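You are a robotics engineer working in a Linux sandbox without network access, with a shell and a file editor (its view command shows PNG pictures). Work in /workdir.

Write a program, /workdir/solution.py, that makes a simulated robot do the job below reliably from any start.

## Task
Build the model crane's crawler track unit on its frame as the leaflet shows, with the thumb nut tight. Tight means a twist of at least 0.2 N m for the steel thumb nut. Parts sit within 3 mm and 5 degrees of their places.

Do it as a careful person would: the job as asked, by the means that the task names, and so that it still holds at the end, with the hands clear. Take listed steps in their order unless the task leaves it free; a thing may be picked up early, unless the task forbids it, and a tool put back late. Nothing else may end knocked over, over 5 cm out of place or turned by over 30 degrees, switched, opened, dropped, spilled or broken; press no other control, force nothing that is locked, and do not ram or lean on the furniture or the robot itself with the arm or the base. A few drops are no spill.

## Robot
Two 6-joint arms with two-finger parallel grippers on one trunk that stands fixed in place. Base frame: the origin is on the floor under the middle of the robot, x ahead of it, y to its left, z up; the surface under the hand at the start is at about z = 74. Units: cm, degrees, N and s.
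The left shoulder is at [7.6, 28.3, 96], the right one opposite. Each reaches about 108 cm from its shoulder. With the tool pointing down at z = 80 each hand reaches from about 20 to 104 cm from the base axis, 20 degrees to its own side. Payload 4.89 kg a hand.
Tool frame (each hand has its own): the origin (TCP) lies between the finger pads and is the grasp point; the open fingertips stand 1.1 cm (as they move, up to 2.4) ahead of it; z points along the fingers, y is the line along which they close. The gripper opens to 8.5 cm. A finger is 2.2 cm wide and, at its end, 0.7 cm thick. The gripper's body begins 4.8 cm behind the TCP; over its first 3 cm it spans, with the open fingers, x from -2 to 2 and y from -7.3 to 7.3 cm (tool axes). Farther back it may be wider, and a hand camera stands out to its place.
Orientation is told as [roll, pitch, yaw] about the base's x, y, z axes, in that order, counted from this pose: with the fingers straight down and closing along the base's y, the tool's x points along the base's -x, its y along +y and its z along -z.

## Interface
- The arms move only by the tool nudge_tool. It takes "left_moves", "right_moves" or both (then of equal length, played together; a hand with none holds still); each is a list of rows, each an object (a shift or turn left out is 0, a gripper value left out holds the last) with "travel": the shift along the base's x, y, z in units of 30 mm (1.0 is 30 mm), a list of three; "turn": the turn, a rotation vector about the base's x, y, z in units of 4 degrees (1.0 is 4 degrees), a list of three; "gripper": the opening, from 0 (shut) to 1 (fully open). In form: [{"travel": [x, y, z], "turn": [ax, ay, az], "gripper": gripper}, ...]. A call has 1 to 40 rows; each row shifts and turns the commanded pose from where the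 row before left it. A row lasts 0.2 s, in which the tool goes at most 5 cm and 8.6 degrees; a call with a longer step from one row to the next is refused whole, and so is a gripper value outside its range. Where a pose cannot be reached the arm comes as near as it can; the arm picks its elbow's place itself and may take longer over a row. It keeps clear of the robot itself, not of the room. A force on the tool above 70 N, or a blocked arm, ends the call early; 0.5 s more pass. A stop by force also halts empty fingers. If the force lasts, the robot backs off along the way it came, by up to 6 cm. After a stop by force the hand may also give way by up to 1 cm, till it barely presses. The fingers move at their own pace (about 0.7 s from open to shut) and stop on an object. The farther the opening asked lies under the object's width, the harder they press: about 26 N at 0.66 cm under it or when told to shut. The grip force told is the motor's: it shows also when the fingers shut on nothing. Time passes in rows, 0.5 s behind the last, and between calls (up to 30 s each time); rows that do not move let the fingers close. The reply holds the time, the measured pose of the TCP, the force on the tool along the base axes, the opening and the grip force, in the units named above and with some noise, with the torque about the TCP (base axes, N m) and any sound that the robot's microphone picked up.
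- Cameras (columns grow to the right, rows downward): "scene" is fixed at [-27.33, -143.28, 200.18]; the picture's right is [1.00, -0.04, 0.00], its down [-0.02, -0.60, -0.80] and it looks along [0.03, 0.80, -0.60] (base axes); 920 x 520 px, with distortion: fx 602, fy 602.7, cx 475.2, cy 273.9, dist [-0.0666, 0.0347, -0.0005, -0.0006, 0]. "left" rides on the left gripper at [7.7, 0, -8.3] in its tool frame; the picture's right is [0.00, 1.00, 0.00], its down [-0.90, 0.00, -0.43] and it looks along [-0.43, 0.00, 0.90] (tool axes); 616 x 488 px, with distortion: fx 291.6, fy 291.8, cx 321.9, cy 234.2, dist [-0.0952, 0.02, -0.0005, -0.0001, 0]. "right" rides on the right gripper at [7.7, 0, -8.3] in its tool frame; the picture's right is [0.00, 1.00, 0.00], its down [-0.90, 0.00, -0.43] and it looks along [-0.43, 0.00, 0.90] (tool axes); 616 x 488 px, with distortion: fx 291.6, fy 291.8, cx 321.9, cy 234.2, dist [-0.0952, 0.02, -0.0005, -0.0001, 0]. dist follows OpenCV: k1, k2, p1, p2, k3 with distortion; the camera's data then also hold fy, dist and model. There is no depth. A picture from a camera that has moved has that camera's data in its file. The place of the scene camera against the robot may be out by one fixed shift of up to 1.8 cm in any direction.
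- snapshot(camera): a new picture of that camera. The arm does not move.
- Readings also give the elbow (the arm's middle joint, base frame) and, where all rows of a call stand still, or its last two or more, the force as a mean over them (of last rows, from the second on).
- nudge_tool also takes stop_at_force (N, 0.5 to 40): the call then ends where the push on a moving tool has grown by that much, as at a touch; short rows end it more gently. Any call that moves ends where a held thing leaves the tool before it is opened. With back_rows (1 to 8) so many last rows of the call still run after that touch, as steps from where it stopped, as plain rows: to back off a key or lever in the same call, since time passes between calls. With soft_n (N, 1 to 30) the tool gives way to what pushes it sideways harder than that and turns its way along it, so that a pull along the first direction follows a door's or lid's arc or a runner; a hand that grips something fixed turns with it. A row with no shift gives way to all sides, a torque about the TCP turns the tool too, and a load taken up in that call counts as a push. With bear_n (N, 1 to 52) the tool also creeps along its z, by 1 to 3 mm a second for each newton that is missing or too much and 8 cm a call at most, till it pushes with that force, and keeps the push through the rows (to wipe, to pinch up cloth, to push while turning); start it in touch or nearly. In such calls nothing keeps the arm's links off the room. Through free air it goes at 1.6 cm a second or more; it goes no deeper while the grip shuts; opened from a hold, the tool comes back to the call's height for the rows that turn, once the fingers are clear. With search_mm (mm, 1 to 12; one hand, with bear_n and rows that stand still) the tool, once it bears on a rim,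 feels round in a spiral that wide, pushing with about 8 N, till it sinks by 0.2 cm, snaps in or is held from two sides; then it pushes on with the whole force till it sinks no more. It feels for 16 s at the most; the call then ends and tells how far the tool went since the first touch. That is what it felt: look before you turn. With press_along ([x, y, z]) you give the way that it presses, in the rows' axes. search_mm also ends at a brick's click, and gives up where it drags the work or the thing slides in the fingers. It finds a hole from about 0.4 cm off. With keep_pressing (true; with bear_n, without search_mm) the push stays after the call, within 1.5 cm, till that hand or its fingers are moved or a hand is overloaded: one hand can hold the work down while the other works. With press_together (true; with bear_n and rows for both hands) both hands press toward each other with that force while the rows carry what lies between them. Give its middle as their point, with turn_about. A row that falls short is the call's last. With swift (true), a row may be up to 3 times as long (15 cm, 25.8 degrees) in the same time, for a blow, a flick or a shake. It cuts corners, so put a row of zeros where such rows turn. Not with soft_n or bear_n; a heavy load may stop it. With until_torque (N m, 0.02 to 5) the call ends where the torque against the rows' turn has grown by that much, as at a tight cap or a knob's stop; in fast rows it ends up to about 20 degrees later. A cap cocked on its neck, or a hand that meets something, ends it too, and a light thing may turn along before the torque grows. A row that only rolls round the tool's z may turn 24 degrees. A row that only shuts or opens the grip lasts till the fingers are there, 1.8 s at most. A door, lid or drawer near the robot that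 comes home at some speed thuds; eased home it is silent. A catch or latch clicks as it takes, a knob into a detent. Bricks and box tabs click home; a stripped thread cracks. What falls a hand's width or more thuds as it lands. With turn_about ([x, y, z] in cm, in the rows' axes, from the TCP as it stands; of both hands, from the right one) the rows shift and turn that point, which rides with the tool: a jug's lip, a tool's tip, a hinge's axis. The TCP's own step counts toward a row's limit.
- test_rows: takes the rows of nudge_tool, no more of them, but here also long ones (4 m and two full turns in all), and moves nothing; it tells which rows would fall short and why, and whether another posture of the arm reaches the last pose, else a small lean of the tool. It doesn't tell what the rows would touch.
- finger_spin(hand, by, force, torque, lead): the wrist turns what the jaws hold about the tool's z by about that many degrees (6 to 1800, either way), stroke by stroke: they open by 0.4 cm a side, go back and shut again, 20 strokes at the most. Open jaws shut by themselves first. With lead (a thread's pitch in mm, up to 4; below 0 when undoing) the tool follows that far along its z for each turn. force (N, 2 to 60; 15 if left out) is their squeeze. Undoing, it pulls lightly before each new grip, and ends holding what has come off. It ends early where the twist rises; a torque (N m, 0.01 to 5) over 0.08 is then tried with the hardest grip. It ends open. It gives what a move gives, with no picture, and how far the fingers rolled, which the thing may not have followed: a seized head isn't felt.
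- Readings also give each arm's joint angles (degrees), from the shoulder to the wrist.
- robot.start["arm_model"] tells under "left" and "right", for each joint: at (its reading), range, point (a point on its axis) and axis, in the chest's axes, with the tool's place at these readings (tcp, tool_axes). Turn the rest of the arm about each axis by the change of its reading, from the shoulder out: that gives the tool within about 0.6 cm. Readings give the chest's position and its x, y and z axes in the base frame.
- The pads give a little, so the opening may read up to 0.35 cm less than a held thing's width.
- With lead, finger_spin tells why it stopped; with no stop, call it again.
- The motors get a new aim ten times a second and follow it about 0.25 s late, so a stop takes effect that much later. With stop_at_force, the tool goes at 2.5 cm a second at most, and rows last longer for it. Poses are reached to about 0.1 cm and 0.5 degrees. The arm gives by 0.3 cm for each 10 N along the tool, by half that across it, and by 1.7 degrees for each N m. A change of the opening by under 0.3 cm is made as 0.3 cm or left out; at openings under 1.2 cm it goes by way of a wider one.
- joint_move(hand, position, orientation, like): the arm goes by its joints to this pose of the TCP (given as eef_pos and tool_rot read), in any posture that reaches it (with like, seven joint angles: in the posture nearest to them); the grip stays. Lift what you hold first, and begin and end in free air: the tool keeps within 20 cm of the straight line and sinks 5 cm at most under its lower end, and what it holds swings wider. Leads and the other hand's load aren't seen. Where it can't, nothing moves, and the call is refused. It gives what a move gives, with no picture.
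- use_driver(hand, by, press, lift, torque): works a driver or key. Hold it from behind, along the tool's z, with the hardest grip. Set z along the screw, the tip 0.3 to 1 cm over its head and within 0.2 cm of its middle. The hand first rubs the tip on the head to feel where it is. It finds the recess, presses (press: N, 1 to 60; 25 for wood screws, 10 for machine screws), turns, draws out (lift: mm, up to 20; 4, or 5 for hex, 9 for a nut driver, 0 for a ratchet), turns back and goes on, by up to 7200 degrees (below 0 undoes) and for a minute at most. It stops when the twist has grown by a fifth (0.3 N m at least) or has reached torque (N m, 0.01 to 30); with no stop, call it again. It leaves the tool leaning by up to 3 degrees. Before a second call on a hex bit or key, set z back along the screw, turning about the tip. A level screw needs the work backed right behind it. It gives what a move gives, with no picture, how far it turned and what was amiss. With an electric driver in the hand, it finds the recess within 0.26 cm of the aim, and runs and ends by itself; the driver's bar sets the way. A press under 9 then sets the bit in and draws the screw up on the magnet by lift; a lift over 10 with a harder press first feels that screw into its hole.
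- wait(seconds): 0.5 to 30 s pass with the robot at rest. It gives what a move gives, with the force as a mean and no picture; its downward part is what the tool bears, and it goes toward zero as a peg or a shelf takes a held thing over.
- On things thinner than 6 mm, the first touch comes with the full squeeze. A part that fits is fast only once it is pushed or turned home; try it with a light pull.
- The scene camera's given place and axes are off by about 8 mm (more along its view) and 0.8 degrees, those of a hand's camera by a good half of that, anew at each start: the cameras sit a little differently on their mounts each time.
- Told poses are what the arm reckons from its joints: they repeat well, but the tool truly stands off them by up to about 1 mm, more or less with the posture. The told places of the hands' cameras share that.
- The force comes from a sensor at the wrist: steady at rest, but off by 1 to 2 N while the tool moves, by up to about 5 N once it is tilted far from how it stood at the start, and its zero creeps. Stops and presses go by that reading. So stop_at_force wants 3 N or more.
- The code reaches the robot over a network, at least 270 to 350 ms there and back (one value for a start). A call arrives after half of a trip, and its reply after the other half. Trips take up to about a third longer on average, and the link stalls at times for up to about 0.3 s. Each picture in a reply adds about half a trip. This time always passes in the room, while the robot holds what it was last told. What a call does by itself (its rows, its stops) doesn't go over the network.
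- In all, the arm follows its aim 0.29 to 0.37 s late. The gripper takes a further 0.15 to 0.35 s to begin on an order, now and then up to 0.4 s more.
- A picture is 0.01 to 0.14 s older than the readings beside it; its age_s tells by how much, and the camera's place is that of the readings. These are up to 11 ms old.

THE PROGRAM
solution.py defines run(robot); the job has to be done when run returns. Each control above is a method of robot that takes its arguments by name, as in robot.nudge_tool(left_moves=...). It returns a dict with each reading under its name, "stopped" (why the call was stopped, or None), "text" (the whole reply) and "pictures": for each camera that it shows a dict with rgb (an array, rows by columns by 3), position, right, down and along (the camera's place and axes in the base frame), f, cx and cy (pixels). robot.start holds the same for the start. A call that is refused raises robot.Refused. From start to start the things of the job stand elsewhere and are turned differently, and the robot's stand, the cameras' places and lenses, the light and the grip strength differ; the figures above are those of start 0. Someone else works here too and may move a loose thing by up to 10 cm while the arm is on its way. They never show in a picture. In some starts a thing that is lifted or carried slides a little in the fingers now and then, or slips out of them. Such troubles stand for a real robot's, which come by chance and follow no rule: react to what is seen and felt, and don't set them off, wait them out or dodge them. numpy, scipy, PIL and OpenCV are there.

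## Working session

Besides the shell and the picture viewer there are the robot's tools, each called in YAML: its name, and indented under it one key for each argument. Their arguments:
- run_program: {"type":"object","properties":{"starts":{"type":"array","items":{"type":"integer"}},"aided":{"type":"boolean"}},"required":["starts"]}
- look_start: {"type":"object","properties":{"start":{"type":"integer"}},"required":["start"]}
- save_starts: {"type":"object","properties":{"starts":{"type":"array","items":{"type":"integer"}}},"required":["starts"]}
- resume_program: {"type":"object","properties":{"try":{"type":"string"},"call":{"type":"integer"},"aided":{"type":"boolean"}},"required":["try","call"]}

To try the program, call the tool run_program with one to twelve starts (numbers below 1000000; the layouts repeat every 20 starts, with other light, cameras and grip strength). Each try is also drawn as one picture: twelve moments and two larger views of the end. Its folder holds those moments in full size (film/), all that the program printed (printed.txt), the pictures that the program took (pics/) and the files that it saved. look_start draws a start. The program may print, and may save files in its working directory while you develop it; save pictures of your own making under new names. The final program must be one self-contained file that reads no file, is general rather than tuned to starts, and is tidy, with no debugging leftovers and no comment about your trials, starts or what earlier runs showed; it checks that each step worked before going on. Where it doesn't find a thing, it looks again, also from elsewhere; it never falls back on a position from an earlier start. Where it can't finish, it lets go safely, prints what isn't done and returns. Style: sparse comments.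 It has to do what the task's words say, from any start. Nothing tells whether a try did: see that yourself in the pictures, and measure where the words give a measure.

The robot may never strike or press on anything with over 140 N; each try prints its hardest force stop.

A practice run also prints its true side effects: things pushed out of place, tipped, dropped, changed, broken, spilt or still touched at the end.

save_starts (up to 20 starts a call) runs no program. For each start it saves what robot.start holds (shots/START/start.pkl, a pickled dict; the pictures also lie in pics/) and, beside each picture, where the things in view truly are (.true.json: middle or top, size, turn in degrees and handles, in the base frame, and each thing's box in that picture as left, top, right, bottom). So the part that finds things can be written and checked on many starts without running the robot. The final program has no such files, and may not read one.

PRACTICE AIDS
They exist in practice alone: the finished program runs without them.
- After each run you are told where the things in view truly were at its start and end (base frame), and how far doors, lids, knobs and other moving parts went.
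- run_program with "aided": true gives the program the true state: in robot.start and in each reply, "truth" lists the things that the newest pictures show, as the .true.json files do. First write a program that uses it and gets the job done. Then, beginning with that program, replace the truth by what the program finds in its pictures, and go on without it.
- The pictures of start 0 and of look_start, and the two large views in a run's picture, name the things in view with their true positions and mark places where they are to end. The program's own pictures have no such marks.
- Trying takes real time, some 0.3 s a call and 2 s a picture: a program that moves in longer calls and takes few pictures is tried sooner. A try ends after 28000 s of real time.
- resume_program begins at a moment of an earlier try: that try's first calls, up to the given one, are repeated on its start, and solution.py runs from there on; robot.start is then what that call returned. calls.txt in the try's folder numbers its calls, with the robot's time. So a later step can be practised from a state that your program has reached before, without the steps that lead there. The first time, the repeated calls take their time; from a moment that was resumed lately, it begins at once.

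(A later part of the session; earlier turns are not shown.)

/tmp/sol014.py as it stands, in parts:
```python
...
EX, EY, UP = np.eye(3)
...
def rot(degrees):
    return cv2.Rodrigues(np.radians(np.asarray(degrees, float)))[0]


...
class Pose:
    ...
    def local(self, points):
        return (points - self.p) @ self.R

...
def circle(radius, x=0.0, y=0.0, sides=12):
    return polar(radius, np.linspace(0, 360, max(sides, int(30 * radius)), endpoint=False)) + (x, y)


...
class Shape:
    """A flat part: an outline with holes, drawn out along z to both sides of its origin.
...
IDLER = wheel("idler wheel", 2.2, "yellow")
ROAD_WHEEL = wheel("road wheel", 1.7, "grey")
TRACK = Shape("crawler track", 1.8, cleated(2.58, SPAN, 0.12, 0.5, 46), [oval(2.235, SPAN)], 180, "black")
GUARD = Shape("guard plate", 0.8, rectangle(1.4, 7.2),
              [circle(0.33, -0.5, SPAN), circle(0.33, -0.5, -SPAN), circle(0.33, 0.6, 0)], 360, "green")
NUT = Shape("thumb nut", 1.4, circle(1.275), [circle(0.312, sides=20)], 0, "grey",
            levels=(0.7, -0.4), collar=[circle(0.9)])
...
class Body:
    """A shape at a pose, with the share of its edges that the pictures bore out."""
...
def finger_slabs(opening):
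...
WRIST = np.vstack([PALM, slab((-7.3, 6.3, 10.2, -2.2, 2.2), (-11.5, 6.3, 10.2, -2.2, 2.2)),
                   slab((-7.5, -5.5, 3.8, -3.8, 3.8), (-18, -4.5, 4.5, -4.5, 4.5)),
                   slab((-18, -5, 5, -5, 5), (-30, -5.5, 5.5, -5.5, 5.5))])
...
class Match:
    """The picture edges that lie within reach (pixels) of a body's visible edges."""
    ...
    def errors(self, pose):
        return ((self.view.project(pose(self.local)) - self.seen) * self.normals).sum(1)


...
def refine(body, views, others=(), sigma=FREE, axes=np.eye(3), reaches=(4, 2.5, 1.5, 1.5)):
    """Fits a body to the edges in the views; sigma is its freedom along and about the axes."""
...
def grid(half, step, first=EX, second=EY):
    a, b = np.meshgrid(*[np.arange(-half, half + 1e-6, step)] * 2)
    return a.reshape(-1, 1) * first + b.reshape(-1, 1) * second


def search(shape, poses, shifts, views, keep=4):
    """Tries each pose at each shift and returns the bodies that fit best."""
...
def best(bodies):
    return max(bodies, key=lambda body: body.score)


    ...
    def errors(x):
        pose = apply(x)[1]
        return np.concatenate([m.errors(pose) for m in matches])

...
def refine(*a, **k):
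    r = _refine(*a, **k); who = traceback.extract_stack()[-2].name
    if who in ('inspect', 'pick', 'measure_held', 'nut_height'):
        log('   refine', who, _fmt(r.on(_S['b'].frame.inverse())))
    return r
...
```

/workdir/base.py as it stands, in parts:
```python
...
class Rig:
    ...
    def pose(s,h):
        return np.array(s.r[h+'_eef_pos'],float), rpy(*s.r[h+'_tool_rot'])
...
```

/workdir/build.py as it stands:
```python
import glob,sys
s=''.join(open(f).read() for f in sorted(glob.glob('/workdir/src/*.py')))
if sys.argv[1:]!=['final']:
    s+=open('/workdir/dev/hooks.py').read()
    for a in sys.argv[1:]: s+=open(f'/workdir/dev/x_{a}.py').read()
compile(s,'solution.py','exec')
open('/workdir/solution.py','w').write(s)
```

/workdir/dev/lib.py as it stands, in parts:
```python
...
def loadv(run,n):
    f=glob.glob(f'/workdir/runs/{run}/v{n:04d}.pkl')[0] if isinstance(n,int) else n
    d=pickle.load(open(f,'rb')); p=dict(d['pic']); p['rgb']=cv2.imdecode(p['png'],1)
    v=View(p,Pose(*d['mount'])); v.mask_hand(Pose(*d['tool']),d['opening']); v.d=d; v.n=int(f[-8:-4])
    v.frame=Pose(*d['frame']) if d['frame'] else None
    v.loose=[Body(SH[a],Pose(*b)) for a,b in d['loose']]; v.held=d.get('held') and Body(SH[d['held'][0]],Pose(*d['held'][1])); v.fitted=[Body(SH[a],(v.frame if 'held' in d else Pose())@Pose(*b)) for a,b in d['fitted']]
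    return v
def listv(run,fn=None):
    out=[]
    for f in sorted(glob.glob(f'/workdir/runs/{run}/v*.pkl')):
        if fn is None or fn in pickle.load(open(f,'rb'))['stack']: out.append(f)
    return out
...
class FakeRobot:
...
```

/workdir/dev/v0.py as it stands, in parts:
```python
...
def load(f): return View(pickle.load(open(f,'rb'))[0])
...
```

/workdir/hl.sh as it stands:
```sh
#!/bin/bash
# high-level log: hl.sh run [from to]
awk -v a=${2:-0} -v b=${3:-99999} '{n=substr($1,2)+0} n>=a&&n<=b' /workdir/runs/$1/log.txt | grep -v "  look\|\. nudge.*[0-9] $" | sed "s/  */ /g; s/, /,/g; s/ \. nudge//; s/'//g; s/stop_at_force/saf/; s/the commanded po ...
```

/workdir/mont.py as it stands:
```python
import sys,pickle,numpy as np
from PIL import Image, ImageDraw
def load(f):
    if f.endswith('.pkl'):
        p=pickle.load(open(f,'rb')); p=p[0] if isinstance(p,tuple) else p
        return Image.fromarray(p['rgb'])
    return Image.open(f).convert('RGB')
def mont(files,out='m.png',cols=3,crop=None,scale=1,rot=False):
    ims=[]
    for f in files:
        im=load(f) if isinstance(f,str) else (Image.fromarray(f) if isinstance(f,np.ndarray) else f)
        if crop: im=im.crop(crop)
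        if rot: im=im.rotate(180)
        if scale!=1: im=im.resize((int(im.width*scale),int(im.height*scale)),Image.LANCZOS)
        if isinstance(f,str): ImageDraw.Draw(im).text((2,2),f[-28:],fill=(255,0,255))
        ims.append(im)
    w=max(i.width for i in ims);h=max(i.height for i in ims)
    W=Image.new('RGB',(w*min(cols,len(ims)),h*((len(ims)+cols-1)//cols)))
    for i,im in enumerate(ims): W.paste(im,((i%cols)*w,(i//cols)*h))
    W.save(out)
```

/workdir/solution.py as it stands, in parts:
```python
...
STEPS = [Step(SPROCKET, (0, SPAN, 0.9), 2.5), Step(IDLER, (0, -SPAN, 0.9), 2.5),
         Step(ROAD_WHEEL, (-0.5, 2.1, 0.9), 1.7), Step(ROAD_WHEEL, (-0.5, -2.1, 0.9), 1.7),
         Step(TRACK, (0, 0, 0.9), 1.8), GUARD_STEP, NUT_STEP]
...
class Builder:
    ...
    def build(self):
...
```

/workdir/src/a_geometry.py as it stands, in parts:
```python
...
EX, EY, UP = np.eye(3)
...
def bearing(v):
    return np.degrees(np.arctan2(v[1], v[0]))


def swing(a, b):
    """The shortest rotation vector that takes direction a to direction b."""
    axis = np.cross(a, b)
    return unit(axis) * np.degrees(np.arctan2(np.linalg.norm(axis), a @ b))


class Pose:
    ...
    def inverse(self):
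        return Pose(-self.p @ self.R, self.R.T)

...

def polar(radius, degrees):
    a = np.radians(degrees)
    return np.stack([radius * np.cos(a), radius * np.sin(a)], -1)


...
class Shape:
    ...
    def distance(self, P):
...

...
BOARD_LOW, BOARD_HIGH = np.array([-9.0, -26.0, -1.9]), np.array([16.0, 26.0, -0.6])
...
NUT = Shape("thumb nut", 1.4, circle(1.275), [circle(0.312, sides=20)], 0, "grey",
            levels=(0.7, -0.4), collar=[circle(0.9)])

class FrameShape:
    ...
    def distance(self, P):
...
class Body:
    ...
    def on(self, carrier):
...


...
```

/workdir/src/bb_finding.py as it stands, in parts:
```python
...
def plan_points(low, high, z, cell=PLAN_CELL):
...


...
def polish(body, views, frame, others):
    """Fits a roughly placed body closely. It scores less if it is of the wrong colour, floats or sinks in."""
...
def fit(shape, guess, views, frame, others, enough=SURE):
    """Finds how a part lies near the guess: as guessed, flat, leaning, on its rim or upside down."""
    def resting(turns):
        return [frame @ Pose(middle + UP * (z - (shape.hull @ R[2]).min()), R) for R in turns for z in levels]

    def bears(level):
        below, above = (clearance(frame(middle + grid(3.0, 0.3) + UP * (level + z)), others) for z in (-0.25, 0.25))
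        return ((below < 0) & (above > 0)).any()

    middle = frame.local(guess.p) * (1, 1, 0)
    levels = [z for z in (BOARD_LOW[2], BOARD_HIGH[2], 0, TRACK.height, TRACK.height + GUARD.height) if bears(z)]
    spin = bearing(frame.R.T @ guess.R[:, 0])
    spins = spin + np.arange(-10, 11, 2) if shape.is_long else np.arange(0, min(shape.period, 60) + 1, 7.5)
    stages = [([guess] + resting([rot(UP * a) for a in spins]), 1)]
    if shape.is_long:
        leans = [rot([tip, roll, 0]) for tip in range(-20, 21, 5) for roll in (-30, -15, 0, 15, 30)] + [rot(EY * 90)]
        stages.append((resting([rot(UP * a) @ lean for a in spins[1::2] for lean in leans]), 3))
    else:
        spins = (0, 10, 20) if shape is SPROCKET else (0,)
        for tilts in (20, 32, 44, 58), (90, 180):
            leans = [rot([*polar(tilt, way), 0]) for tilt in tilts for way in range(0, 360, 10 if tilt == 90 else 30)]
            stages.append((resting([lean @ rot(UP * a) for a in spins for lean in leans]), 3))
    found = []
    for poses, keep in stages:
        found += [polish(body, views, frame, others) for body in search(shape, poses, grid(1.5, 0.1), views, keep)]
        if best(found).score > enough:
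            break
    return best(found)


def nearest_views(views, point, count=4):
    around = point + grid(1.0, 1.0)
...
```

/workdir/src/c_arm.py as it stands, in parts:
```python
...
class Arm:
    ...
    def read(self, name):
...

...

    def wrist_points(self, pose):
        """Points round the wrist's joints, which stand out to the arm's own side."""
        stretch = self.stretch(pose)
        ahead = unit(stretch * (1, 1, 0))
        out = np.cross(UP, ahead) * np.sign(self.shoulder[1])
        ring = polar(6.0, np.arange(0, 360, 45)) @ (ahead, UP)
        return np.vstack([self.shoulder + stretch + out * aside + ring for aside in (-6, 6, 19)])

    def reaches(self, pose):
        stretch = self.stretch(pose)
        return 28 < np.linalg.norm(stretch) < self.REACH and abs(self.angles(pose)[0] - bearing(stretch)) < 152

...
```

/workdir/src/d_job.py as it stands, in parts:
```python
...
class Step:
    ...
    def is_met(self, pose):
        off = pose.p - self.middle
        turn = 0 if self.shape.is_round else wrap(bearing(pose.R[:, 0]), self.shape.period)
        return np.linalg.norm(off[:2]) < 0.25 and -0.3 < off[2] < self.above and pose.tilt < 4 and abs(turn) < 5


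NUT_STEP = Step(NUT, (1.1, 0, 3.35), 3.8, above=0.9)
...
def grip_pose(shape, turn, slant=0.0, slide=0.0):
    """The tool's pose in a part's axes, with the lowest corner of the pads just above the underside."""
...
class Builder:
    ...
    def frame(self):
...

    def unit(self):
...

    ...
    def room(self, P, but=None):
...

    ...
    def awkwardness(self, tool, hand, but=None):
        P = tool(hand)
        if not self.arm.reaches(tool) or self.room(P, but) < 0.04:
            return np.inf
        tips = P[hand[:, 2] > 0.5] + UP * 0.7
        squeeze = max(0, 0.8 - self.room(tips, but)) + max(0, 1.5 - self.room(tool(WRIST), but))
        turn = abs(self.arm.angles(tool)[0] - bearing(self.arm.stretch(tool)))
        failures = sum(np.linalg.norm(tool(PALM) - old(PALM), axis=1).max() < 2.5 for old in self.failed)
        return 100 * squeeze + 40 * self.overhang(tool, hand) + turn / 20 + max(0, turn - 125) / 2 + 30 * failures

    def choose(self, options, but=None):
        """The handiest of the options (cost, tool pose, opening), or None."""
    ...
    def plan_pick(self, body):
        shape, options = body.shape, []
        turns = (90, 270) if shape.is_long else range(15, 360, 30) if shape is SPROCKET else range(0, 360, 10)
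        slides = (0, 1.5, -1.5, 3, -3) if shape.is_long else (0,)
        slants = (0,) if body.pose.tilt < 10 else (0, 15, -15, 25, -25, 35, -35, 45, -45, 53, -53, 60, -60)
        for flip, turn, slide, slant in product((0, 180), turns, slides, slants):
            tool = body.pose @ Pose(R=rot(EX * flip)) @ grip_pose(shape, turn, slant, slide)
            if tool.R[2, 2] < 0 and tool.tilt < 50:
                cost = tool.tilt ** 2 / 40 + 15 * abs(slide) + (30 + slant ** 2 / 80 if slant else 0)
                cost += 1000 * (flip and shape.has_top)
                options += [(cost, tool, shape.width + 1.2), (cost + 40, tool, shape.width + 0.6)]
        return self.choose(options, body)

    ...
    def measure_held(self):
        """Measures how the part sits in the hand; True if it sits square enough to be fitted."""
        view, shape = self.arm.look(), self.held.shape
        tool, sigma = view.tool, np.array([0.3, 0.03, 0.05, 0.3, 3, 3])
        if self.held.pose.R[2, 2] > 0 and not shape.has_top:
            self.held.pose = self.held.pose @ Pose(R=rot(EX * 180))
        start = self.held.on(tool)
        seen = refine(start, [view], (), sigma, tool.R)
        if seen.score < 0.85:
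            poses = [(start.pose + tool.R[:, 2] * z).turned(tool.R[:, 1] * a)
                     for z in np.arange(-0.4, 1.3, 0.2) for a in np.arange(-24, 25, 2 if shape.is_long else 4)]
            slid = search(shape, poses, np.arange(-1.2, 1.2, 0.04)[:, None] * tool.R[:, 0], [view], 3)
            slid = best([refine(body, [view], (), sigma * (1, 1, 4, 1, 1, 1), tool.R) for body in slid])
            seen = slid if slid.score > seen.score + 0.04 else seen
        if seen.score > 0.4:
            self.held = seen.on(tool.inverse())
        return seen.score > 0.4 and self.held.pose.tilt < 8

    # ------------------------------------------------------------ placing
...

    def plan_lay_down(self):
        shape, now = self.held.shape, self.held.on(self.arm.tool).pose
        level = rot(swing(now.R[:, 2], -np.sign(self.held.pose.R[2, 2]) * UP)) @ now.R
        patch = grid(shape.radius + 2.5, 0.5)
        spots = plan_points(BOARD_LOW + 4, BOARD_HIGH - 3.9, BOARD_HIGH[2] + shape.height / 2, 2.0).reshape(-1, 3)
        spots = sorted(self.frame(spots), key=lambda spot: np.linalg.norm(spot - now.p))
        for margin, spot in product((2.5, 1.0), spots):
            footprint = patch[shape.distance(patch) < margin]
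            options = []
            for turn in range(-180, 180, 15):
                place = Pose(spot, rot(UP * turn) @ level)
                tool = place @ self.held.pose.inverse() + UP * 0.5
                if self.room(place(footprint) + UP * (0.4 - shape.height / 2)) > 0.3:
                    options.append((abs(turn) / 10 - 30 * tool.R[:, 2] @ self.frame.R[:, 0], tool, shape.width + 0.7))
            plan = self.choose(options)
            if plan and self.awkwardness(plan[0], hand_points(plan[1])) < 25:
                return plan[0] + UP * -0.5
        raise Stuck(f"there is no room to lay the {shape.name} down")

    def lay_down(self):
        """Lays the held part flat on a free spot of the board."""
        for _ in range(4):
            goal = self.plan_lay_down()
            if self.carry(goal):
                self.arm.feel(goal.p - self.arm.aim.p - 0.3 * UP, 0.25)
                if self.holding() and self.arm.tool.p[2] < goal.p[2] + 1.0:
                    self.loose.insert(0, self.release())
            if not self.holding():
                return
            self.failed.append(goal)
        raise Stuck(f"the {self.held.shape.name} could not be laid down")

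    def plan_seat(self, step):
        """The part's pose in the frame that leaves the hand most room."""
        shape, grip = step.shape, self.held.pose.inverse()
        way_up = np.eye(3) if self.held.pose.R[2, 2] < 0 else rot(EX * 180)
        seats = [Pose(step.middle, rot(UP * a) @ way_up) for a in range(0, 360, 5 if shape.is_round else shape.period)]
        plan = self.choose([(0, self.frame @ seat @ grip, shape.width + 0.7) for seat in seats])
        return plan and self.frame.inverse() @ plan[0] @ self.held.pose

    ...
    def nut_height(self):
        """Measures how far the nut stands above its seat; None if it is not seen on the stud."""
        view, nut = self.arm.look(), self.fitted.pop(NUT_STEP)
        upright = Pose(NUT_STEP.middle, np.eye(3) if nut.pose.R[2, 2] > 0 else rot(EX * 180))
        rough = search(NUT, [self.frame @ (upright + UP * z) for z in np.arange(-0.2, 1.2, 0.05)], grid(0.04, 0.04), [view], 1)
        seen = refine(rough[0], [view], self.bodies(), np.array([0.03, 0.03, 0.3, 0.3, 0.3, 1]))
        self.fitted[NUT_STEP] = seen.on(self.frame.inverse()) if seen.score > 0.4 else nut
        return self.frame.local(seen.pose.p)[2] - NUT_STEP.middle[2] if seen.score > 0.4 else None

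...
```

View /workdir/m.png

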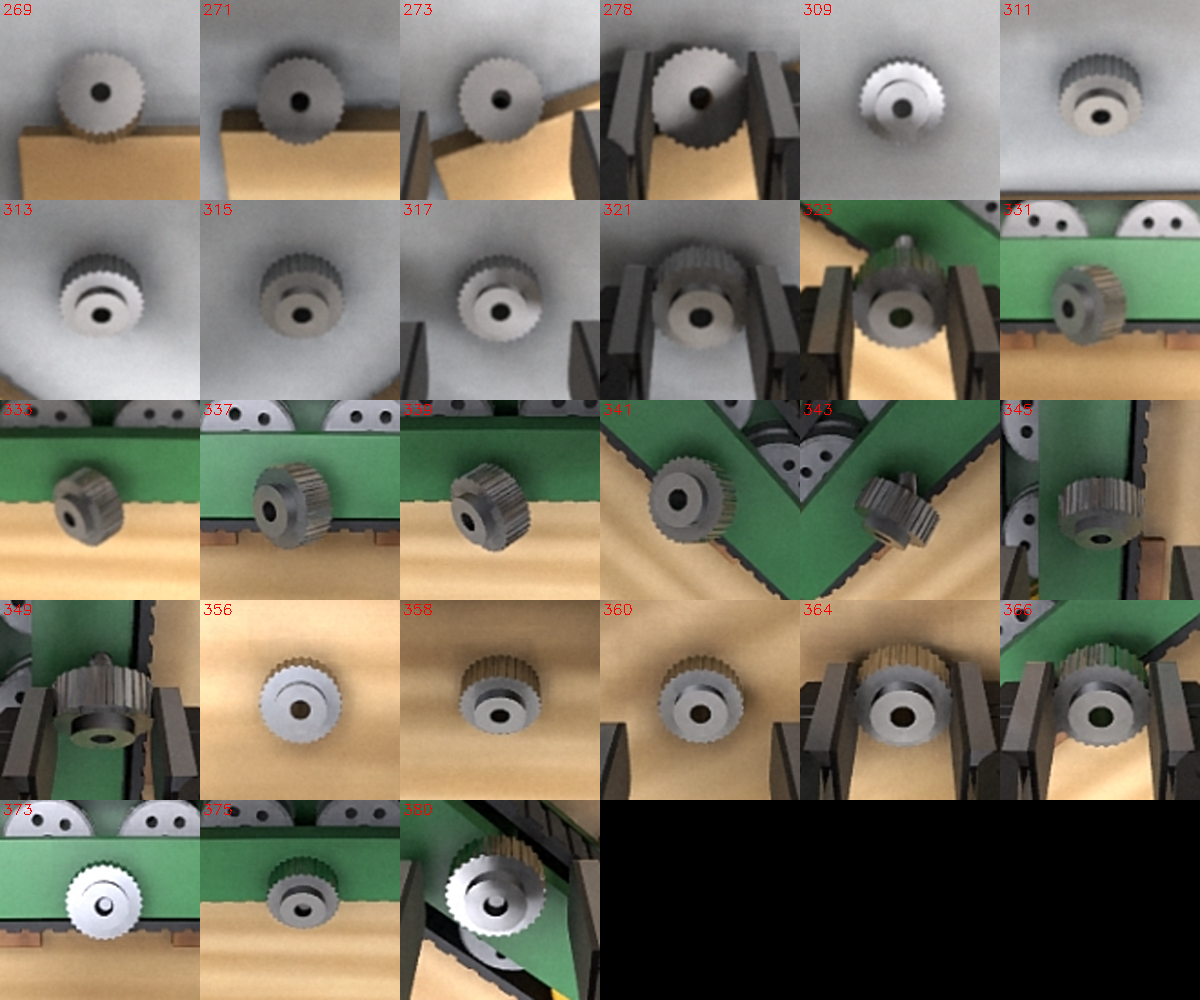

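```bash
cd /workdir/dev && cat > u2.py <<'EOF'
from lib import *
s=FakeRobot.start['arm_model']['left']
for k in s: print(k, np.round(np.array(s[k],float),2).tolist() if k!='name' else s[k])
run='017_start30'
for ns,p in (((309,311,313,315,317),[43.39,-20.08,74.69]),((356,358,360),[65.23,1.56,76.05])):
    vs=[loadv(run,n) for n in ns]
    res=[]
    for lo,r in product((-0.2,-0.25,-0.3,-0.35,-0.4),(0.68,0.72,0.75,0.78,0.82)):
        sh=Shape("thumb nut", 1.4, circle(1.275), [circle(0.312, sides=20)], 0, "grey",levels=(0.7, lo), collar=[circle(r)])
        b=refine(Body(sh,Pose(p,rot(EX*180))),vs,(),np.array([1,1,0.2,0.1,0.1,1]))
        e=np.concatenate([Match(v,b,(),1.5).errors(b.pose) for v in vs])
        res.append((round(b.score,3),lo,r,np.abs(e).mean().round(2),vs[0].frame.local(b.pose.p)[2].round(2)))
    for r in sorted(res)[::-1][:6]: print(*r)
EOF
python3 u2.py; cd ..; ./hl.sh 009_start9 0 999 | grep -i "plan_lay\|plan_pick" | tail -4;  grep -h "plan_lay" runs/01[47]*/log.txt runs/009_start2/log.txt
```

```text
at [-6.45, 16.75, 0.0, 84.48, 101.2, 89.99, -6.46]
range [[-170.0, 170.0], [-95.0, 112.0], [0.0, 0.0], [2.0, 164.0], [-66.0, 273.0], [-170.0, 170.0], [-175.0, 175.0]]
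point [[6.0, 42.0, 0.0], [7.55, 28.29, 0.0], [7.55, 28.29, 0.0], [18.25, 42.68, 40.7], [56.45, 47.0, 33.06], [57.88, 34.38, 33.06], [67.81, 35.5, 23.06]]
axis [[0.0, 0.0, -1.0], [-0.11, 0.99, 0.0], [0.0, 0.0, 0.0], [-0.11, 0.99, 0.0], [0.11, -0.99, 0.0], [0.99, 0.11, -0.0], [0.0, 0.0, 1.0]]
slides [0.0, 0.0, 0.0, 0.0, 0.0, 0.0, 0.0]
tcp [67.81, 35.5, 8.85]
tool_axes [[-1.0, 0.0, 0.0], [0.0, 1.0, -0.0], [-0.0, -0.0, -1.0]]
0.867 -0.3 0.78 0.39 -1.28
0.866 -0.25 0.82 0.36 -1.26
0.865 -0.25 0.78 0.38 -1.26
0.861 -0.2 0.82 0.41 -1.25
0.856 -0.3 0.82 0.37 -1.27
0.85 -0.35 0.78 0.43 -1.28
0.887 -0.3 0.82 0.29 0.06
0.883 -0.2 0.82 0.35 0.08
0.883 -0.25 0.82 0.3 0.07
0.869 -0.2 0.78 0.41 0.09
0.869 -0.25 0.78 0.36 0.08
0.869 -0.3 0.78 0.34 0.07
[210 530] plan_pick -> ([ 67.06 -10.21 78.51] n=[0.1 0. ] yaw=-0.1,4.00) 
[239 601] plan_pick -> ([50.35 -3.41 76.91] n=[-28.2 -0.5] yaw=-0.5,3.75) 
[246 618] plan_lay_down -> [55.86 -5.91 77.81] n=[-47.7 13.3] yaw=164.4 
[255 647] plan_pick -> ([57.43 -5.42 77.92] n=[0. 0.] yaw=39.9,3.75) 
[199 443] plan_lay_down  -> [ 51.969 -10.825  78.13 ] n=[-23.2  16.4] yaw=143.6 
[139 317] plan_lay_down  -> [67.168 18.217 77.943] n=[-17.6  17.6] yaw=133.4 
[130 323] plan_lay_down  -> [ 51.815 -14.094  77.738] n=[-18.4 -46.3] yaw=-110.2 
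[278 618] plan_lay_down  -> [ 51.857 -20.077  78.306] n=[-27.6 -17.9] yaw=-147.1 
[349 786] plan_lay_down  -> [64.431  1.572 77.882] n=[-32.   -4.8] yaw=11.0 
[110 249] plan_lay_down  -> [62.142 -8.87  78.1  ] n=[-18.3  15.1] yaw=140.4 
[199 466] plan_lay_down  -> [ 51.913 -15.111  78.278] n=[-18.8 -15.9] yaw=-138.4 
[86 221] plan_lay_down  -> [67.918 25.411 78.123] n=[-32.3   2.6] yaw=-3.8 
[145 354] plan_lay_down  -> [51.257 25.077 77.51 ] n=[-46.9  18.5] yaw=159.3 
```

```bash
cd /workdir/dev && cat > u3.py <<'EOF'
from lib import *
for sh in (NUT,ROAD_WHEEL,IDLER,GUARD,TRACK):
    out=[]
    for s in (-60,-53,-45,-35,45,53,60):
        t=grip_pose(sh,90 if sh.is_long else 0,s)
        W=t(WRIST); F=t(np.vstack(finger_slabs(sh.width)))
        d=unit(t.R[:,2]*(1,1,0))
        out.append(f"{s}: flat {W[:,2].min()+sh.height/2:.1f}/{F[:,2].min()+sh.height/2:.1f} rim {sh.radius-(W@d).max():.1f}/{sh.radius-(F@d).max():.1f}")
    print(sh.name,' | '.join(out))
EOF
python3 u3.py; cd ..; grep -h "HELD.*False" runs/01[47]*/log.txt runs/009*/log.txt | sed 's/.*=> //'
```

```text
thumb nut -60: flat -2.8/0.3 rim 6.6/0.3 | -53: flat -1.2/0.2 rim 5.6/0.3 | -45: flat 0.7/0.2 rim 4.2/0.3 | -35: flat 3.0/0.2 rim 1.8/-0.3 | 45: flat 4.1/0.2 rim 0.7/0.3 | 53: flat 2.7/0.2 rim 2.6/0.3 | 60: flat 1.4/0.3 rim 4.2/0.3
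road wheel -60: flat -2.8/0.3 rim 6.9/0.6 | -53: flat -1.2/0.3 rim 5.6/0.4 | -45: flat 0.6/0.3 rim 4.1/0.3 | -35: flat 2.9/0.3 rim 2.2/0.1 | 45: flat 4.1/0.3 rim 0.7/0.3 | 53: flat 2.7/0.3 rim 2.6/0.4 | 60: flat 1.4/0.3 rim 4.4/0.6
idler wheel -60: flat -2.9/0.3 rim 7.2/1.1 | -53: flat -1.3/0.3 rim 6.0/0.9 | -45: flat 0.5/0.3 rim 4.4/0.6 | -35: flat 2.8/0.3 rim 2.6/0.6 | 45: flat 4.0/0.3 rim 0.9/0.6 | 53: flat 2.6/0.3 rim 3.0/0.9 | 60: flat 1.3/0.3 rim 4.8/1.1
guard plate -60: flat -2.9/0.2 rim 12.5/6.2 | -53: flat -1.3/0.2 rim 11.5/6.2 | -45: flat 0.6/0.2 rim 10.1/6.2 | -35: flat 2.9/0.2 rim 7.8/5.8 | 45: flat 4.0/0.2 rim 6.7/6.2 | 53: flat 2.6/0.2 rim 8.5/6.2 | 60: flat 1.3/0.2 rim 10.1/6.2
crawler track -60: flat -3.0/0.2 rim 13.9/7.9 | -53: flat -1.4/0.3 rim 12.7/7.7 | -45: flat 0.4/0.2 rim 11.1/7.4 | -35: flat 2.7/0.3 rim 9.3/7.4 | 45: flat 3.9/0.2 rim 7.6/7.4 | 53: flat 2.5/0.3 rim 9.7/7.7 | 60: flat 1.2/0.2 rim 11.4/7.9
thumb nut [-0.557  0.021  2.102] n=[-28.4   0.5] yaw=-12.1 s=0.93 False
road wheel [-0.304  0.009  1.756] n=[-24.9   0.6] yaw=-3.0 s=0.95 False
road wheel [-0.563 -0.052  2.029] n=[-49.9  -0.6] yaw=96.5 s=0.90 False
thumb nut [-0.594 -0.019  2.314] n=[-32.9   0. ] yaw=73.3 s=0.90 False
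thumb nut [0.908 0.036 1.55 ] n=[32.4  1.2] yaw=107.3 s=0.63 False
road wheel [-0.334 -0.045  1.843] n=[-23.7   0. ] yaw=22.3 s=0.97 False
thumb nut [-0.445 -0.004  2.301] n=[-24.6  -0.5] yaw=23.1 s=0.70 False
thumb nut [-0.516  0.025  1.992] n=[-30.1   0.5] yaw=33.7 s=0.91 False
idler wheel [ 0.484 -0.085  1.967] n=[32.4  0.4] yaw=46.8 s=0.96 False
road wheel [-0.418  0.037  1.843] n=[-50.5  -0.3] yaw=-36.1 s=0.83 False
thumb nut [-0.711  0.011  2.324] n=[-49.5  -0. ] yaw=48.0 s=0.71 False
```

```bash
cd /workdir && python3 - <<'EOF'
p='src/a_geometry.py'; s=open(p).read()
s=s.replace("levels=(0.7, -0.4), collar=[circle(0.9)])","levels=(0.7, -0.3), collar=[circle(0.8)])")
open(p,'w').write(s)
p='src/bb_finding.py'; s=open(p).read()
s=s.replace('''        if best(found).score > enough:
            break
    return best(found)
''','''        if best(found).score > enough:
            break
    if shape.has_top:
        found.append(polish(Body(shape, best(found).pose @ (TURNED_OVER + UP * 0.2)), views, frame, others))
    return best(found)
''')
open(p,'w').write(s)
p='src/a_geometry.py'; s=open(p).read()
s=s.replace('''def polar(radius, degrees):''','''TURNED_OVER = Pose(R=rot(EX * 180))


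def polar(radius, degrees):''')
open(p,'w').write(s)
p='src/c_arm.py'; s=open(p).read()
a=s.index('    def wrist_points'); b=s.index('    def reaches')
s=s[:a]+'''    def wrist_points(self, pose):
        """Points round the wrist's joints, which stand out backward and to the arm's own side."""
        stretch = self.stretch(pose)
        across = unit(np.cross(UP, stretch))
        back = 10.5 * unit(np.cross(across, pose.R[:, 2]))
        ball = 6.3 * unit(np.array(list(product((-1, 0, 1), repeat=3))))
        joints = (0, back, back + 13 * across * np.sign(self.shoulder[1]))
        return np.vstack([self.shoulder + stretch + joint + ball for joint in joints])

'''+s[b:]
open(p,'w').write(s)
p='src/d_job.py'; s=open(p).read()
s=s.replace('''        return np.linalg.norm(off[:2]) < 0.25 and -0.3 < off[2] < self.above and pose.tilt < 4 and abs(turn) < 5
''','''        level = pose.tilt < 4 and (pose.R[2, 2] > 0 or not self.shape.has_top)
        return level and np.linalg.norm(off[:2]) < 0.25 and -0.3 < off[2] < self.above and abs(turn) < 5
''')
s=s.replace('''        if not self.arm.reaches(tool) or self.room(P, but) < 0.04:
''','''        if not self.arm.reaches(tool) or self.room(P, but) < 0.04 or self.room(self.arm.wrist_points(tool)) < 1.5:
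''')
a=s.index('        slants = (0,) if body.pose.tilt < 10'); b=s.index('        return self.choose(options, body)')
s=s[:a]+'''        flat = body.pose.tilt < 10 and (body.pose.R[2, 2] > 0 or not shape.has_top)
        slants = (0,) if flat else (0, 15, -15, 25, -25, 35, -35, 45, 53, 60)
        for side, turn, slide, slant in product((Pose(), TURNED_OVER), turns, slides, slants):
            tool = body.pose @ side @ grip_pose(shape, turn, slant, slide)
            upturned = shape.has_top and side is TURNED_OVER
            if tool.R[2, 2] < 0 and (slant > 50 and tool.tilt < 62 if upturned else tool.tilt < 50):
                cost = tool.tilt ** 2 / 40 + 15 * abs(slide) + (30 + slant ** 2 / 80 if slant else 0) + 1000 * upturned
                options += [(cost, tool, shape.width + 1.2), (cost + 40, tool, shape.width + 0.6)]
'''+s[b:]
s=s.replace("self.held.pose = self.held.pose @ Pose(R=rot(EX * 180))","self.held.pose = self.held.pose @ TURNED_OVER")
a=s.index('    def plan_lay_down'); b=s.index('            plan = self.choose(options)\n')
s=s[:a]+'''    def plan_lay_down(self):
        shape, now, ahead = self.held.shape, self.held.on(self.arm.tool).pose, self.held.pose.R[2]
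        upturned = shape.has_top and ahead[2] > 0
        foot = unit(ahead * (1, 1, 0)) * shape.radius if upturned else UP * np.copysign(shape.height / 2, ahead[2])
        level, height = rot(swing(now.R @ foot, -UP)) @ now.R, np.linalg.norm(foot)
        patch = grid(shape.radius + 2.5, 0.5)
        spots = plan_points(BOARD_LOW + 4, BOARD_HIGH - 3.9, BOARD_HIGH[2], 2.0).reshape(-1, 3)
        spots = sorted(self.frame(spots), key=lambda spot: np.linalg.norm(spot - now.p))
        for margin, spot in product((2.5, 1.0), spots):
            footprint = patch[shape.distance(patch) < margin] + UP * 0.4
            options = []
            for turn in range(-180, 180, 15):
                tool = Pose(spot + UP * (height + 0.5), rot(UP * turn) @ level) @ self.held.pose.inverse()
                if self.room(Pose(spot, rot(UP * (turn + bearing(level[:, 0]))))(footprint)) > 0.3:
                    options.append((abs(turn) / 10 - 30 * tool.R[:, 2] @ self.frame.R[:, 0], tool, shape.width + 0.7))
'''+s[b:]
s=s.replace('''"""Lays the held part flat on a free spot of the board."""''','''"""Lays the held part flat on a free spot of the board; one that is upside down is stood on its rim."""''')
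s=s.replace('''        way_up = np.eye(3) if self.held.pose.R[2, 2] < 0 else rot(EX * 180)
        seats = [Pose(step.middle, rot(UP * a) @ way_up) for''','''        seats = [Pose(step.middle, rot(UP * a)) for''')
s=s.replace("        return seen.score > 0.4 and self.held.pose.tilt < 8\n","        return seen.score > 0.4 and self.held.pose.tilt < 8 and self.held.pose.R[2, 2] < 0\n")
s=s.replace('''        upright = Pose(NUT_STEP.middle, np.eye(3) if nut.pose.R[2, 2] > 0 else rot(EX * 180))
        rough = search(NUT, [self.frame @ (upright + UP * z) for z in np.arange(-0.2, 1.2, 0.05)], grid(0.04, 0.04), [view], 1)
        seen = refine(rough[0], [view],''','''        poses = [self.frame @ Pose(NUT_STEP.middle + UP * z) for z in np.arange(-0.2, 1.2, 0.05)]
        rough = search(NUT, poses, grid(0.04, 0.04), [view], 1)[0]
        seen = refine(rough, [view],''')
open(p,'w').write(s)
EOF
./hl.sh 017_start31 138 197 | cut -c1-330 | head -16; ./hl.sh 017_start32 186 262 | cut -c1-330 | head -22
```

```text
[139 333] refine inspect sprocket [-0.08 6.24 0.90] n=[-0.1 0.1] yaw=-0.0 s=0.93
[139 333] refine inspect idler [-0.02 -6.33 0.88] n=[ 0.1 -0.4] yaw=24.7 s=0.95
[139 333] refine inspect road [-0.58 2.08 0.89 ] n=[ 0. -0.] yaw=-50.0 s=0.87
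[139 333] refine inspect road [-0.57 -2.09 0.89] n=[ 0.1 -0.9] yaw=-50.1 s=0.91
[139 333] inspect -> None 
[139 333] attempt (step3) -> None 
[144 342] locate (track [72.96 6.54 76.23] n=[-0.6 0. ] yaw=0.1 s=0.66) -> track [72.93 6.56 76.22] n=[-0.7 0.1] yaw=0.1 s=0.84 
[144 342] plan_pick -> ([72.91 6.56 77.61] n=[-0.7 -0.1] yaw=89.9,6.60) 
[146 349] refine pick track [10.38 -0.12 0.33] n=[-0.6 -0.5] yaw=0.3 s=0.28
[146 349] pick -> False 
[146 349] attempt (step4) -> None 
[154 369] locate (track [72.93 6.56 76.22] n=[-0.7 0.1] yaw=0.1 s=0.84) -> None cpu6
[173 409] find_parts -> ((track [72.78 13.62 76.24] n=[-0.6 0.1] yaw=0.1 s=0.78,guard plate [ 67.01 -10.28 76.40] n=[0.2 0. ] yaw=89.9 s=0.92,nut [53.66 7.62 76.04] n=[0.1 0. ] yaw=1.5 s=0.70),()) cpu4
[178 424] locate (track [72.78 13.62 76.24] n=[-0.6 0.1] yaw=0.1 s=0.78) -> track [72.76 13.62 76.25] n=[-0.6 0. ] yaw=0.2 s=0.84 
[178 424] plan_pick -> ([72.75 13.62 77.64] n=[-0.6 -0. ] yaw=89.8,6.60) 
[180 431] refine pick track [10.36 7.09 0.39] n=[-0.2 -0.3] yaw=0.0 s=0.78
[189 439] refine inspect guard plate [0.52 0.00 2.25] n=[-0.1 0. ] yaw=0.0 s=0.87
[189 439] inspect -> None 
[189 439] attempt (step5) -> None 
[193 446] locate (nut [ 57.01 -22.15 76.03 ] n=[ 0. -0.] yaw=27.0 s=0.88) -> nut [ 57.05 -22.12 76.03] n=[-0. -0.] yaw=-54.2 s=0.94 
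[193 446] plan_pick -> ([ 57.05 -22.12 77.99] n=[-0. 0.] yaw=-25.8,3.75) 
[195 450] refine pick nut [ -5.28 -18.63 0.08] n=[-0. 0.] yaw=-54.0 s=0.06
[195 450] pick -> False 
[195 450] attempt (step6) -> None 
[203 467] locate (nut [ 57.05 -22.12 76.03] n=[-0. -0.] yaw=-54.2 s=0.94) -> None 
[211 488] locate (nut [54.23 -6.17 76.64] n=[55.9 0.5] yaw=-36.2 s=0.36) -> None cpu4
[219 509] locate (nut [53.42 -2.65 76.40] n=[56.7 0.3] yaw=83.6 s=0.35) -> None cpu4
[227 530] locate (nut [53.83 0.53 75.94] n=[ 9.1 -8.3] yaw=16.5 s=0.31) -> None cpu3
[246 566] find_parts -> ((nut [ 62.61 -24.78 76.03] n=[0.1 0.1] yaw=22.4 s=0.87),(nut [53.94 -2.63 76.45] n=[-1.1 -6.9] yaw=-14.4 s=0.29)) cpu8
[251 586] locate (nut [ 62.61 -24.78 76.03] n=[0.1 0.1] yaw=22.4 s=0.87) -> nut [ 62.60 -24.77 76.10] n=[-0. -0.] yaw=0.3 s=0.92 
[251 586] plan_pick -> ([ 62.60 -24.77 78.05] n=[-0. 0.] yaw=-60.3,3.75) 
[253 591] refine pick nut [ 0.16 -21.27 0.15 ] n=[ 0. -0.] yaw=0.5 s=0.76
[257 600] pick -> True 
[258 600] refine measure_held nut [ 0.27 -21.20 0.83] n=[-0.5 -0.9] yaw=0.2 s=0.87
[258 600] HELD nut [-0.01 0. 1.96] n=[-0.1 -0.2] yaw=-60.0 s=0.92 => nut [-0.18 -0.03 2.13] n=[-1.2 -0. ] yaw=-60.3 s=0.87 True
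[258 600] plan_seat -> [1.1 0. 3.35] n=[-0. -0.] yaw=-25.0 
[259 605] carry -> True 
[260 605] refine measure_held nut [ 1.24 -0.02 5.29] n=[-0.5 -0.4] yaw=-25.4 s=0.83
```

```bash
cd /workdir && cat > mkresume.py <<'EOF'
"""mkresume.py RUN CALL [extra x_ modules]: builds solution.py that restores builder state as of that call"""
import sys,glob,pickle,os,numpy as np
run,call=sys.argv[1],int(sys.argv[2])
st={}
for f in sorted(glob.glob(f'/workdir/runs/{run}/v*.pkl')):
    if int(f[-8:-4])>call: break
    d=pickle.load(open(f,'rb'))
    if d['frame']: st[d['side']]=[[np.asarray(x).tolist() for x in d[k]] for k in ('mount','frame')]; last=d
L=lambda bs:[(n,[np.asarray(x).tolist() for x in p]) for n,p in bs]
open('/workdir/dev/x_resume.py','w').write(f'''
_ST={st!r}; _FIT={L(last['fitted'])!r}; _LOOSE={L(last['loose'])!r}; _SIDE={last['side']!r}
_SH={{s.shape.name:s.shape for s in STEPS}}
def _ff(self):
    for a in self.arms:
        a.mount,a.frame=(Pose(p,np.array(R)) for p,R in _ST[a.side])
        if a.side==_SIDE: self.arm=a
    self.fitted={{k:Body(_SH[n],Pose(p,np.array(R))) for k,(n,(p,R)) in zip(STEPS,_FIT)}}
    self.loose=[Body(_SH[n],Pose(p,np.array(R))) for n,(p,R) in _LOOSE]
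    if '_prelude' in globals(): _prelude(self)
Builder.find_frame=_ff
Builder.calibrate=lambda *a:None
''')
os.system('python3 /workdir/build.py trace resume '+' '.join(sys.argv[3:]))
EOF
python3 mkresume.py 017_start30 287; cd dev; cat s9.py | head -30
```

```text
import lib
from lib import *
_fit=lib.fit
def fit2(shape,guess,views,frame,*a,**k):
    t=time.time(); b=_fit(shape,guess,views,frame,*a,**k); print('  ',bs(b,frame),f'v{len(views)} {time.time()-t:.0f}s',end=';'); return b
lib.fit=fit2
for run in sys.argv[1:]:
    vs=surveys(run)[0]; fr=vs[-1].frame; t=time.time()
    F,D=find_parts([s.shape for s in STEPS],vs,fr,[Body(FRAME,fr)]); print(time.time()-t)
    B=builder(vs[-1]); B.loose=F
    for b in F:
        B.arm=B.nearest_arm(b.pose.p,fr.p); B.arm.frame=fr; t=time.time(); p=B.plan_pick(b)
        print(bs(b,fr),p and (B.arm.angles(p[0]),p[1],(p[0].inverse()@b.pose).tilt),f'{time.time()-t:.0f}s')
```

resume_program:
  try: "017_start30"
  call: 287

```text
start 30: the program ran to its end; ended at 1090 s after 155 calls; force stops 0; side effects: none; picture: runs/018_start30/film.png
truly, at the start (base frame, cm): drive sprocket middle [47.6, 7.6, 75.9], turned -172.0 degrees; idler wheel middle [68.4, 18.8, 76.2], turned 12.0 degrees; road wheel middle [49.0, 26.3, 76.2], turned 10.0 degrees; road wheel middle [48.8, 20.9, 76.2], turned -91.0 degrees; crawler track middle [66.3, 3.0, 76.2], turned 89.0 degrees; guard plate middle [62.0, -15.3, 76.4], turned 0.0 degrees; steel thumb nut middle [47.5, -21.9, 75.1], turned -157.0 degrees; teal club t-shirt middle [70.1, 43.1, 77.8], its own corners (two of the hem, then the upper outer ends) [[61.9, 44.4, 74.2], [71.1, 45.8, 74.1], [72.0, 33.1, 74.1], [64.5, 50.7, 74.1]], the middle of its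 top edge [79.1, 37.2, 74.1], 16% lying open; track frame middle [57.5, 1.5, 77.5], turned -90.0 degrees; track kit board middle [61.0, 1.5, 75.0], turned -90.0 degrees; track leaflet middle [87.1, 4.2, 87.3], turned -92.0 degrees; teal club t-shirt middle [70.4, -45.7, 77.5], its own corners (two of the hem, then the upper outer ends) [[73.0, -50.0, 74.1], [69.3, -46.0, 74.1], [72.9, -34.7, 74.1], [73.8, -42.7, 74.1]], the middle of its top edge [72.3, -43.3, 80.6], 16% lying open
truly, at the end (base frame, cm): drive sprocket middle [57.6, 7.9, 76.8], turned 89.0 degrees; idler wheel middle [57.5, -4.8, 76.8], turned -15.0 degrees; road wheel middle [57.1, 3.6, 76.8], turned -31.0 degrees; road wheel middle [57.0, -0.5, 76.8], turned -160.0 degrees; crawler track middle [57.6, 1.5, 76.8], turned 90.0 degrees; guard plate middle [58.0, 1.6, 78.2], turned -91.0 degrees; steel thumb nut middle [58.6, 1.5, 79.3], turned -86.0 degrees; folded club t-shirt middle [39.0, -66.3, 77.1], turned -89.0 degrees; folded club t-shirt middle [39.8, -65.8, 75.0], turned -91.0 degrees; teal club t-shirt middle [70.1, 43.1, 77.8], its own corners (two of the hem, then the upper outer ends) [[61.9, 44.4, 74.2], [71.1, 45.8, 74.1], [72.0, 33.1, 74.1], [64.5, 50.7, 74.1]], the middle of its top edge [79.1, 37.2, 74.1], 16% lying open; teal club t-shirt middle [70.4, -45.7, 77.5], its own corners (two of the hem, then the upper outer ends) [[73.0, -50.0, 74.1], [69.3, -46.0, 74.1], [72.9, -34.7, 74.1], [73.8, -42.7, 74.1]], the middle of its top edge [72.3, -43.3, 80.6], 16% lying open
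The track unit is built and the thumb nut is tight.
```

```bash
cd /workdir; python3 chk.py 018; ./hl.sh 018_start30 0 75 | grep -v "refine\|attempt\|insert" | cut -c1-200; cat > dev/u4.py <<'EOF'
from lib import *
run=sys.argv[1]; a,b=int(sys.argv[2]),int(sys.argv[3])
ims=[]
for f in listv(run):
    n=int(f[-8:-4])
    if a<=n<=b:
        v=loadv(run,f); im=cv2.resize(v.rgb[100:440,140:480],(200,200),interpolation=cv2.INTER_AREA); cv2.putText(im,str(n),(2,14),0,0.5,(255,0,0),1); ims.append(im)
while len(ims)%6: ims.append(ims[0]*0)
cv2.imwrite('/workdir/m.png',np.vstack([np.hstack(ims[i:i+6]) for i in range(0,len(ims),6)])[...,::-1])
EOF
cd dev; python3 u4.py 018_start30 20 75
```

```text
018_start30 N:VL@34 N:L@50 N  0.48 0.35 0.19 0.11 T 0.02 ~.23 ~.28 ~.28 ~.26 ~.34 ~.33 | [155 1090] cpu 12.1324
[19 671] find_parts -> ((nut [ 43.50 -20.13 74.59] n=[-3.1 -5.1] yaw=-63.4 s=0.73),()) cpu4
[24 686] locate (nut [ 43.50 -20.13 74.59] n=[-3.1 -5.1] yaw=-63.4 s=0.73) -> nut [ 43.39 -20.09 74.73] n=[0. 0.] yaw=-35.5 s=0.89 
[24 686] plan_pick -> ([ 43.24 -18.49 76.61] n=[ -4.4 -45.5] yaw=-95.6,3.75) 
[29 700] pick -> True 
[30 700] HELD nut [-0.54 0. 2.32] n=[-45.8 0.3] yaw=70.4 s=0.89 => nut [-0.72 0.00 2.72] n=[-38.5 0.9] yaw=65.5 s=0.82 False
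[30 700] plan_lay_down -> [ 50.27 -19.52 77.94] n=[-39.1 -16.6] yaw=25.1 
[31 707] carry -> True 
[34 715] lay_down -> None 
[38 722] locate (nut [ 52.57 -20.68 76.58] n=[ 52.7 -22.6] yaw=66.6 s=0.82) -> nut [ 52.64 -20.42 76.70] n=[ 52.2 -23.7] yaw=65.6 s=0.83 
[38 722] plan_pick -> ([ 54.24 -20.97 78.38] n=[27.4 7.2] yaw=-152.4,3.75) 
[44 740] pick -> True 
[45 740] HELD nut [-0.64 0. 2.30] n=[-49.7 0.1] yaw=-84.9 s=0.83 => nut [-0.78 -0.02 2.37] n=[-50.4 -1.5] yaw=-83.4 s=0.77 False
[45 740] plan_lay_down -> [ 51.04 -19.74 77.89] n=[-44.3 -23.9] yaw=-148.1 
[46 745] carry -> True 
[47 748] r {saf: 6} [51.1,-19.77,77.84] [-3.8,61.2,147.4] F [0.4,0.7,0.9] M [-0.05,-0.05,0.02] w 2.52 22.9 ["stopped in row 12 (right hand): the force on the tool changed by as much as was asked; 
[50 754] lay_down -> None 
[54 765] locate (nut [ 52.61 -20.52 75.99] n=[-0.1 0.1] yaw=71.9 s=0.77) -> nut [ 52.75 -20.59 76.06] n=[ 0. -0.] yaw=94.2 s=0.89 
[54 765] plan_pick -> ([ 52.75 -20.59 78.02] n=[0. 0.] yaw=-24.2,3.75) 
[59 776] pick -> True 
[60 776] HELD nut [-0.02 0. 1.95] n=[-0.1 -0.1] yaw=70.0 s=0.89 => nut [ 0.00 -0.02 1.90] n=[0.2 0.1] yaw=70.0 s=0.92 True
[60 776] plan_seat -> [1.1 0. 3.35] n=[ 0. -0.] yaw=110.0 
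[61 781] carry -> True 
[62 781] HELD nut [ 0.00 -0.02 1.90] n=[0.2 0.1] yaw=70.0 s=0.92 => nut [ 0.01 -0.03 1.90] n=[0.6 0.2] yaw=70.1 s=0.92 True
[65 788] r {saf: 6} [58.68,1.49,81.9] [0.2,-0.5,39.8] F [-0.7,-0.6,1.9] M [0.13,-0.11,0.03] w 2.55 22.7 ["stopped in row 12 (right hand): the force on the tool changed by as much as was asked; 
[66 790] r {saf: 6} [58.68,1.49,81.9] [0.3,-0.6,39.8] F [-0.4,-0.8,1.5] M [0.15,-0.07,0.04] w 2.55 23.4 ["stopped in row 5 (right hand): the force on the tool changed by as much as was asked; 
[72 800] inspect -> None 
[75 841] . finge r {hand: right,by: 520,lead: 1.0,torque: 0.12} [58.66,1.52,81.87] [0.5,-0.2,-59.8] F [-0.6,-1.2,1.1] M [0.17,-0.11,0.02] w 3.88 0.0 [fingers rolled: 520.0,strokes: 4]
```

View /workdir/m.png

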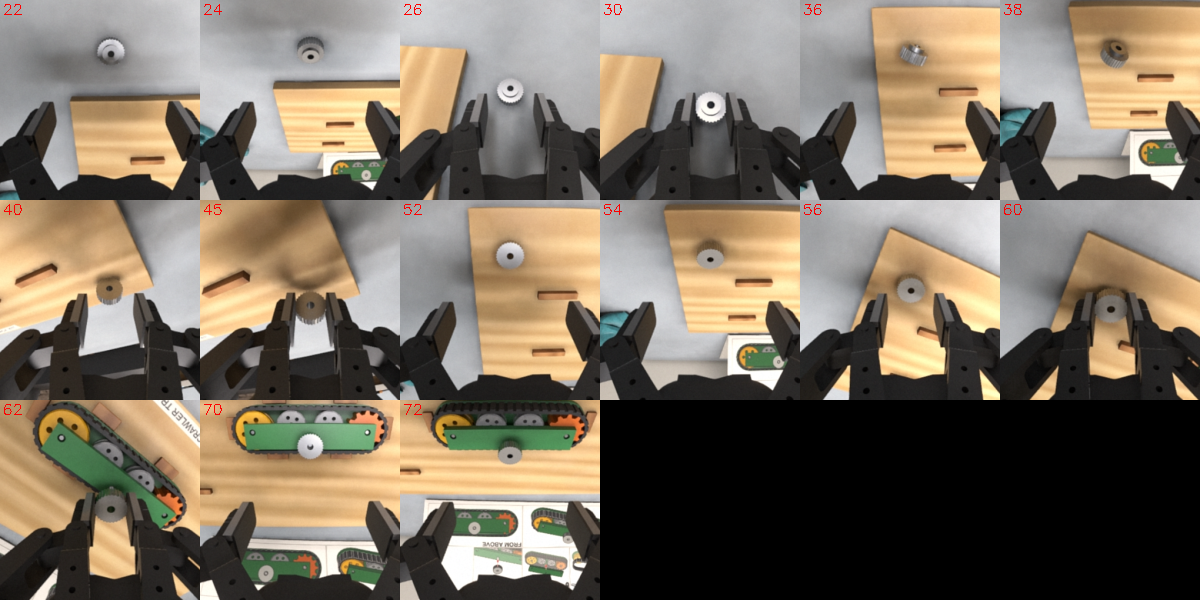

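```bash
cd /workdir && python3 build.py trace
```

```text
(no output)
```

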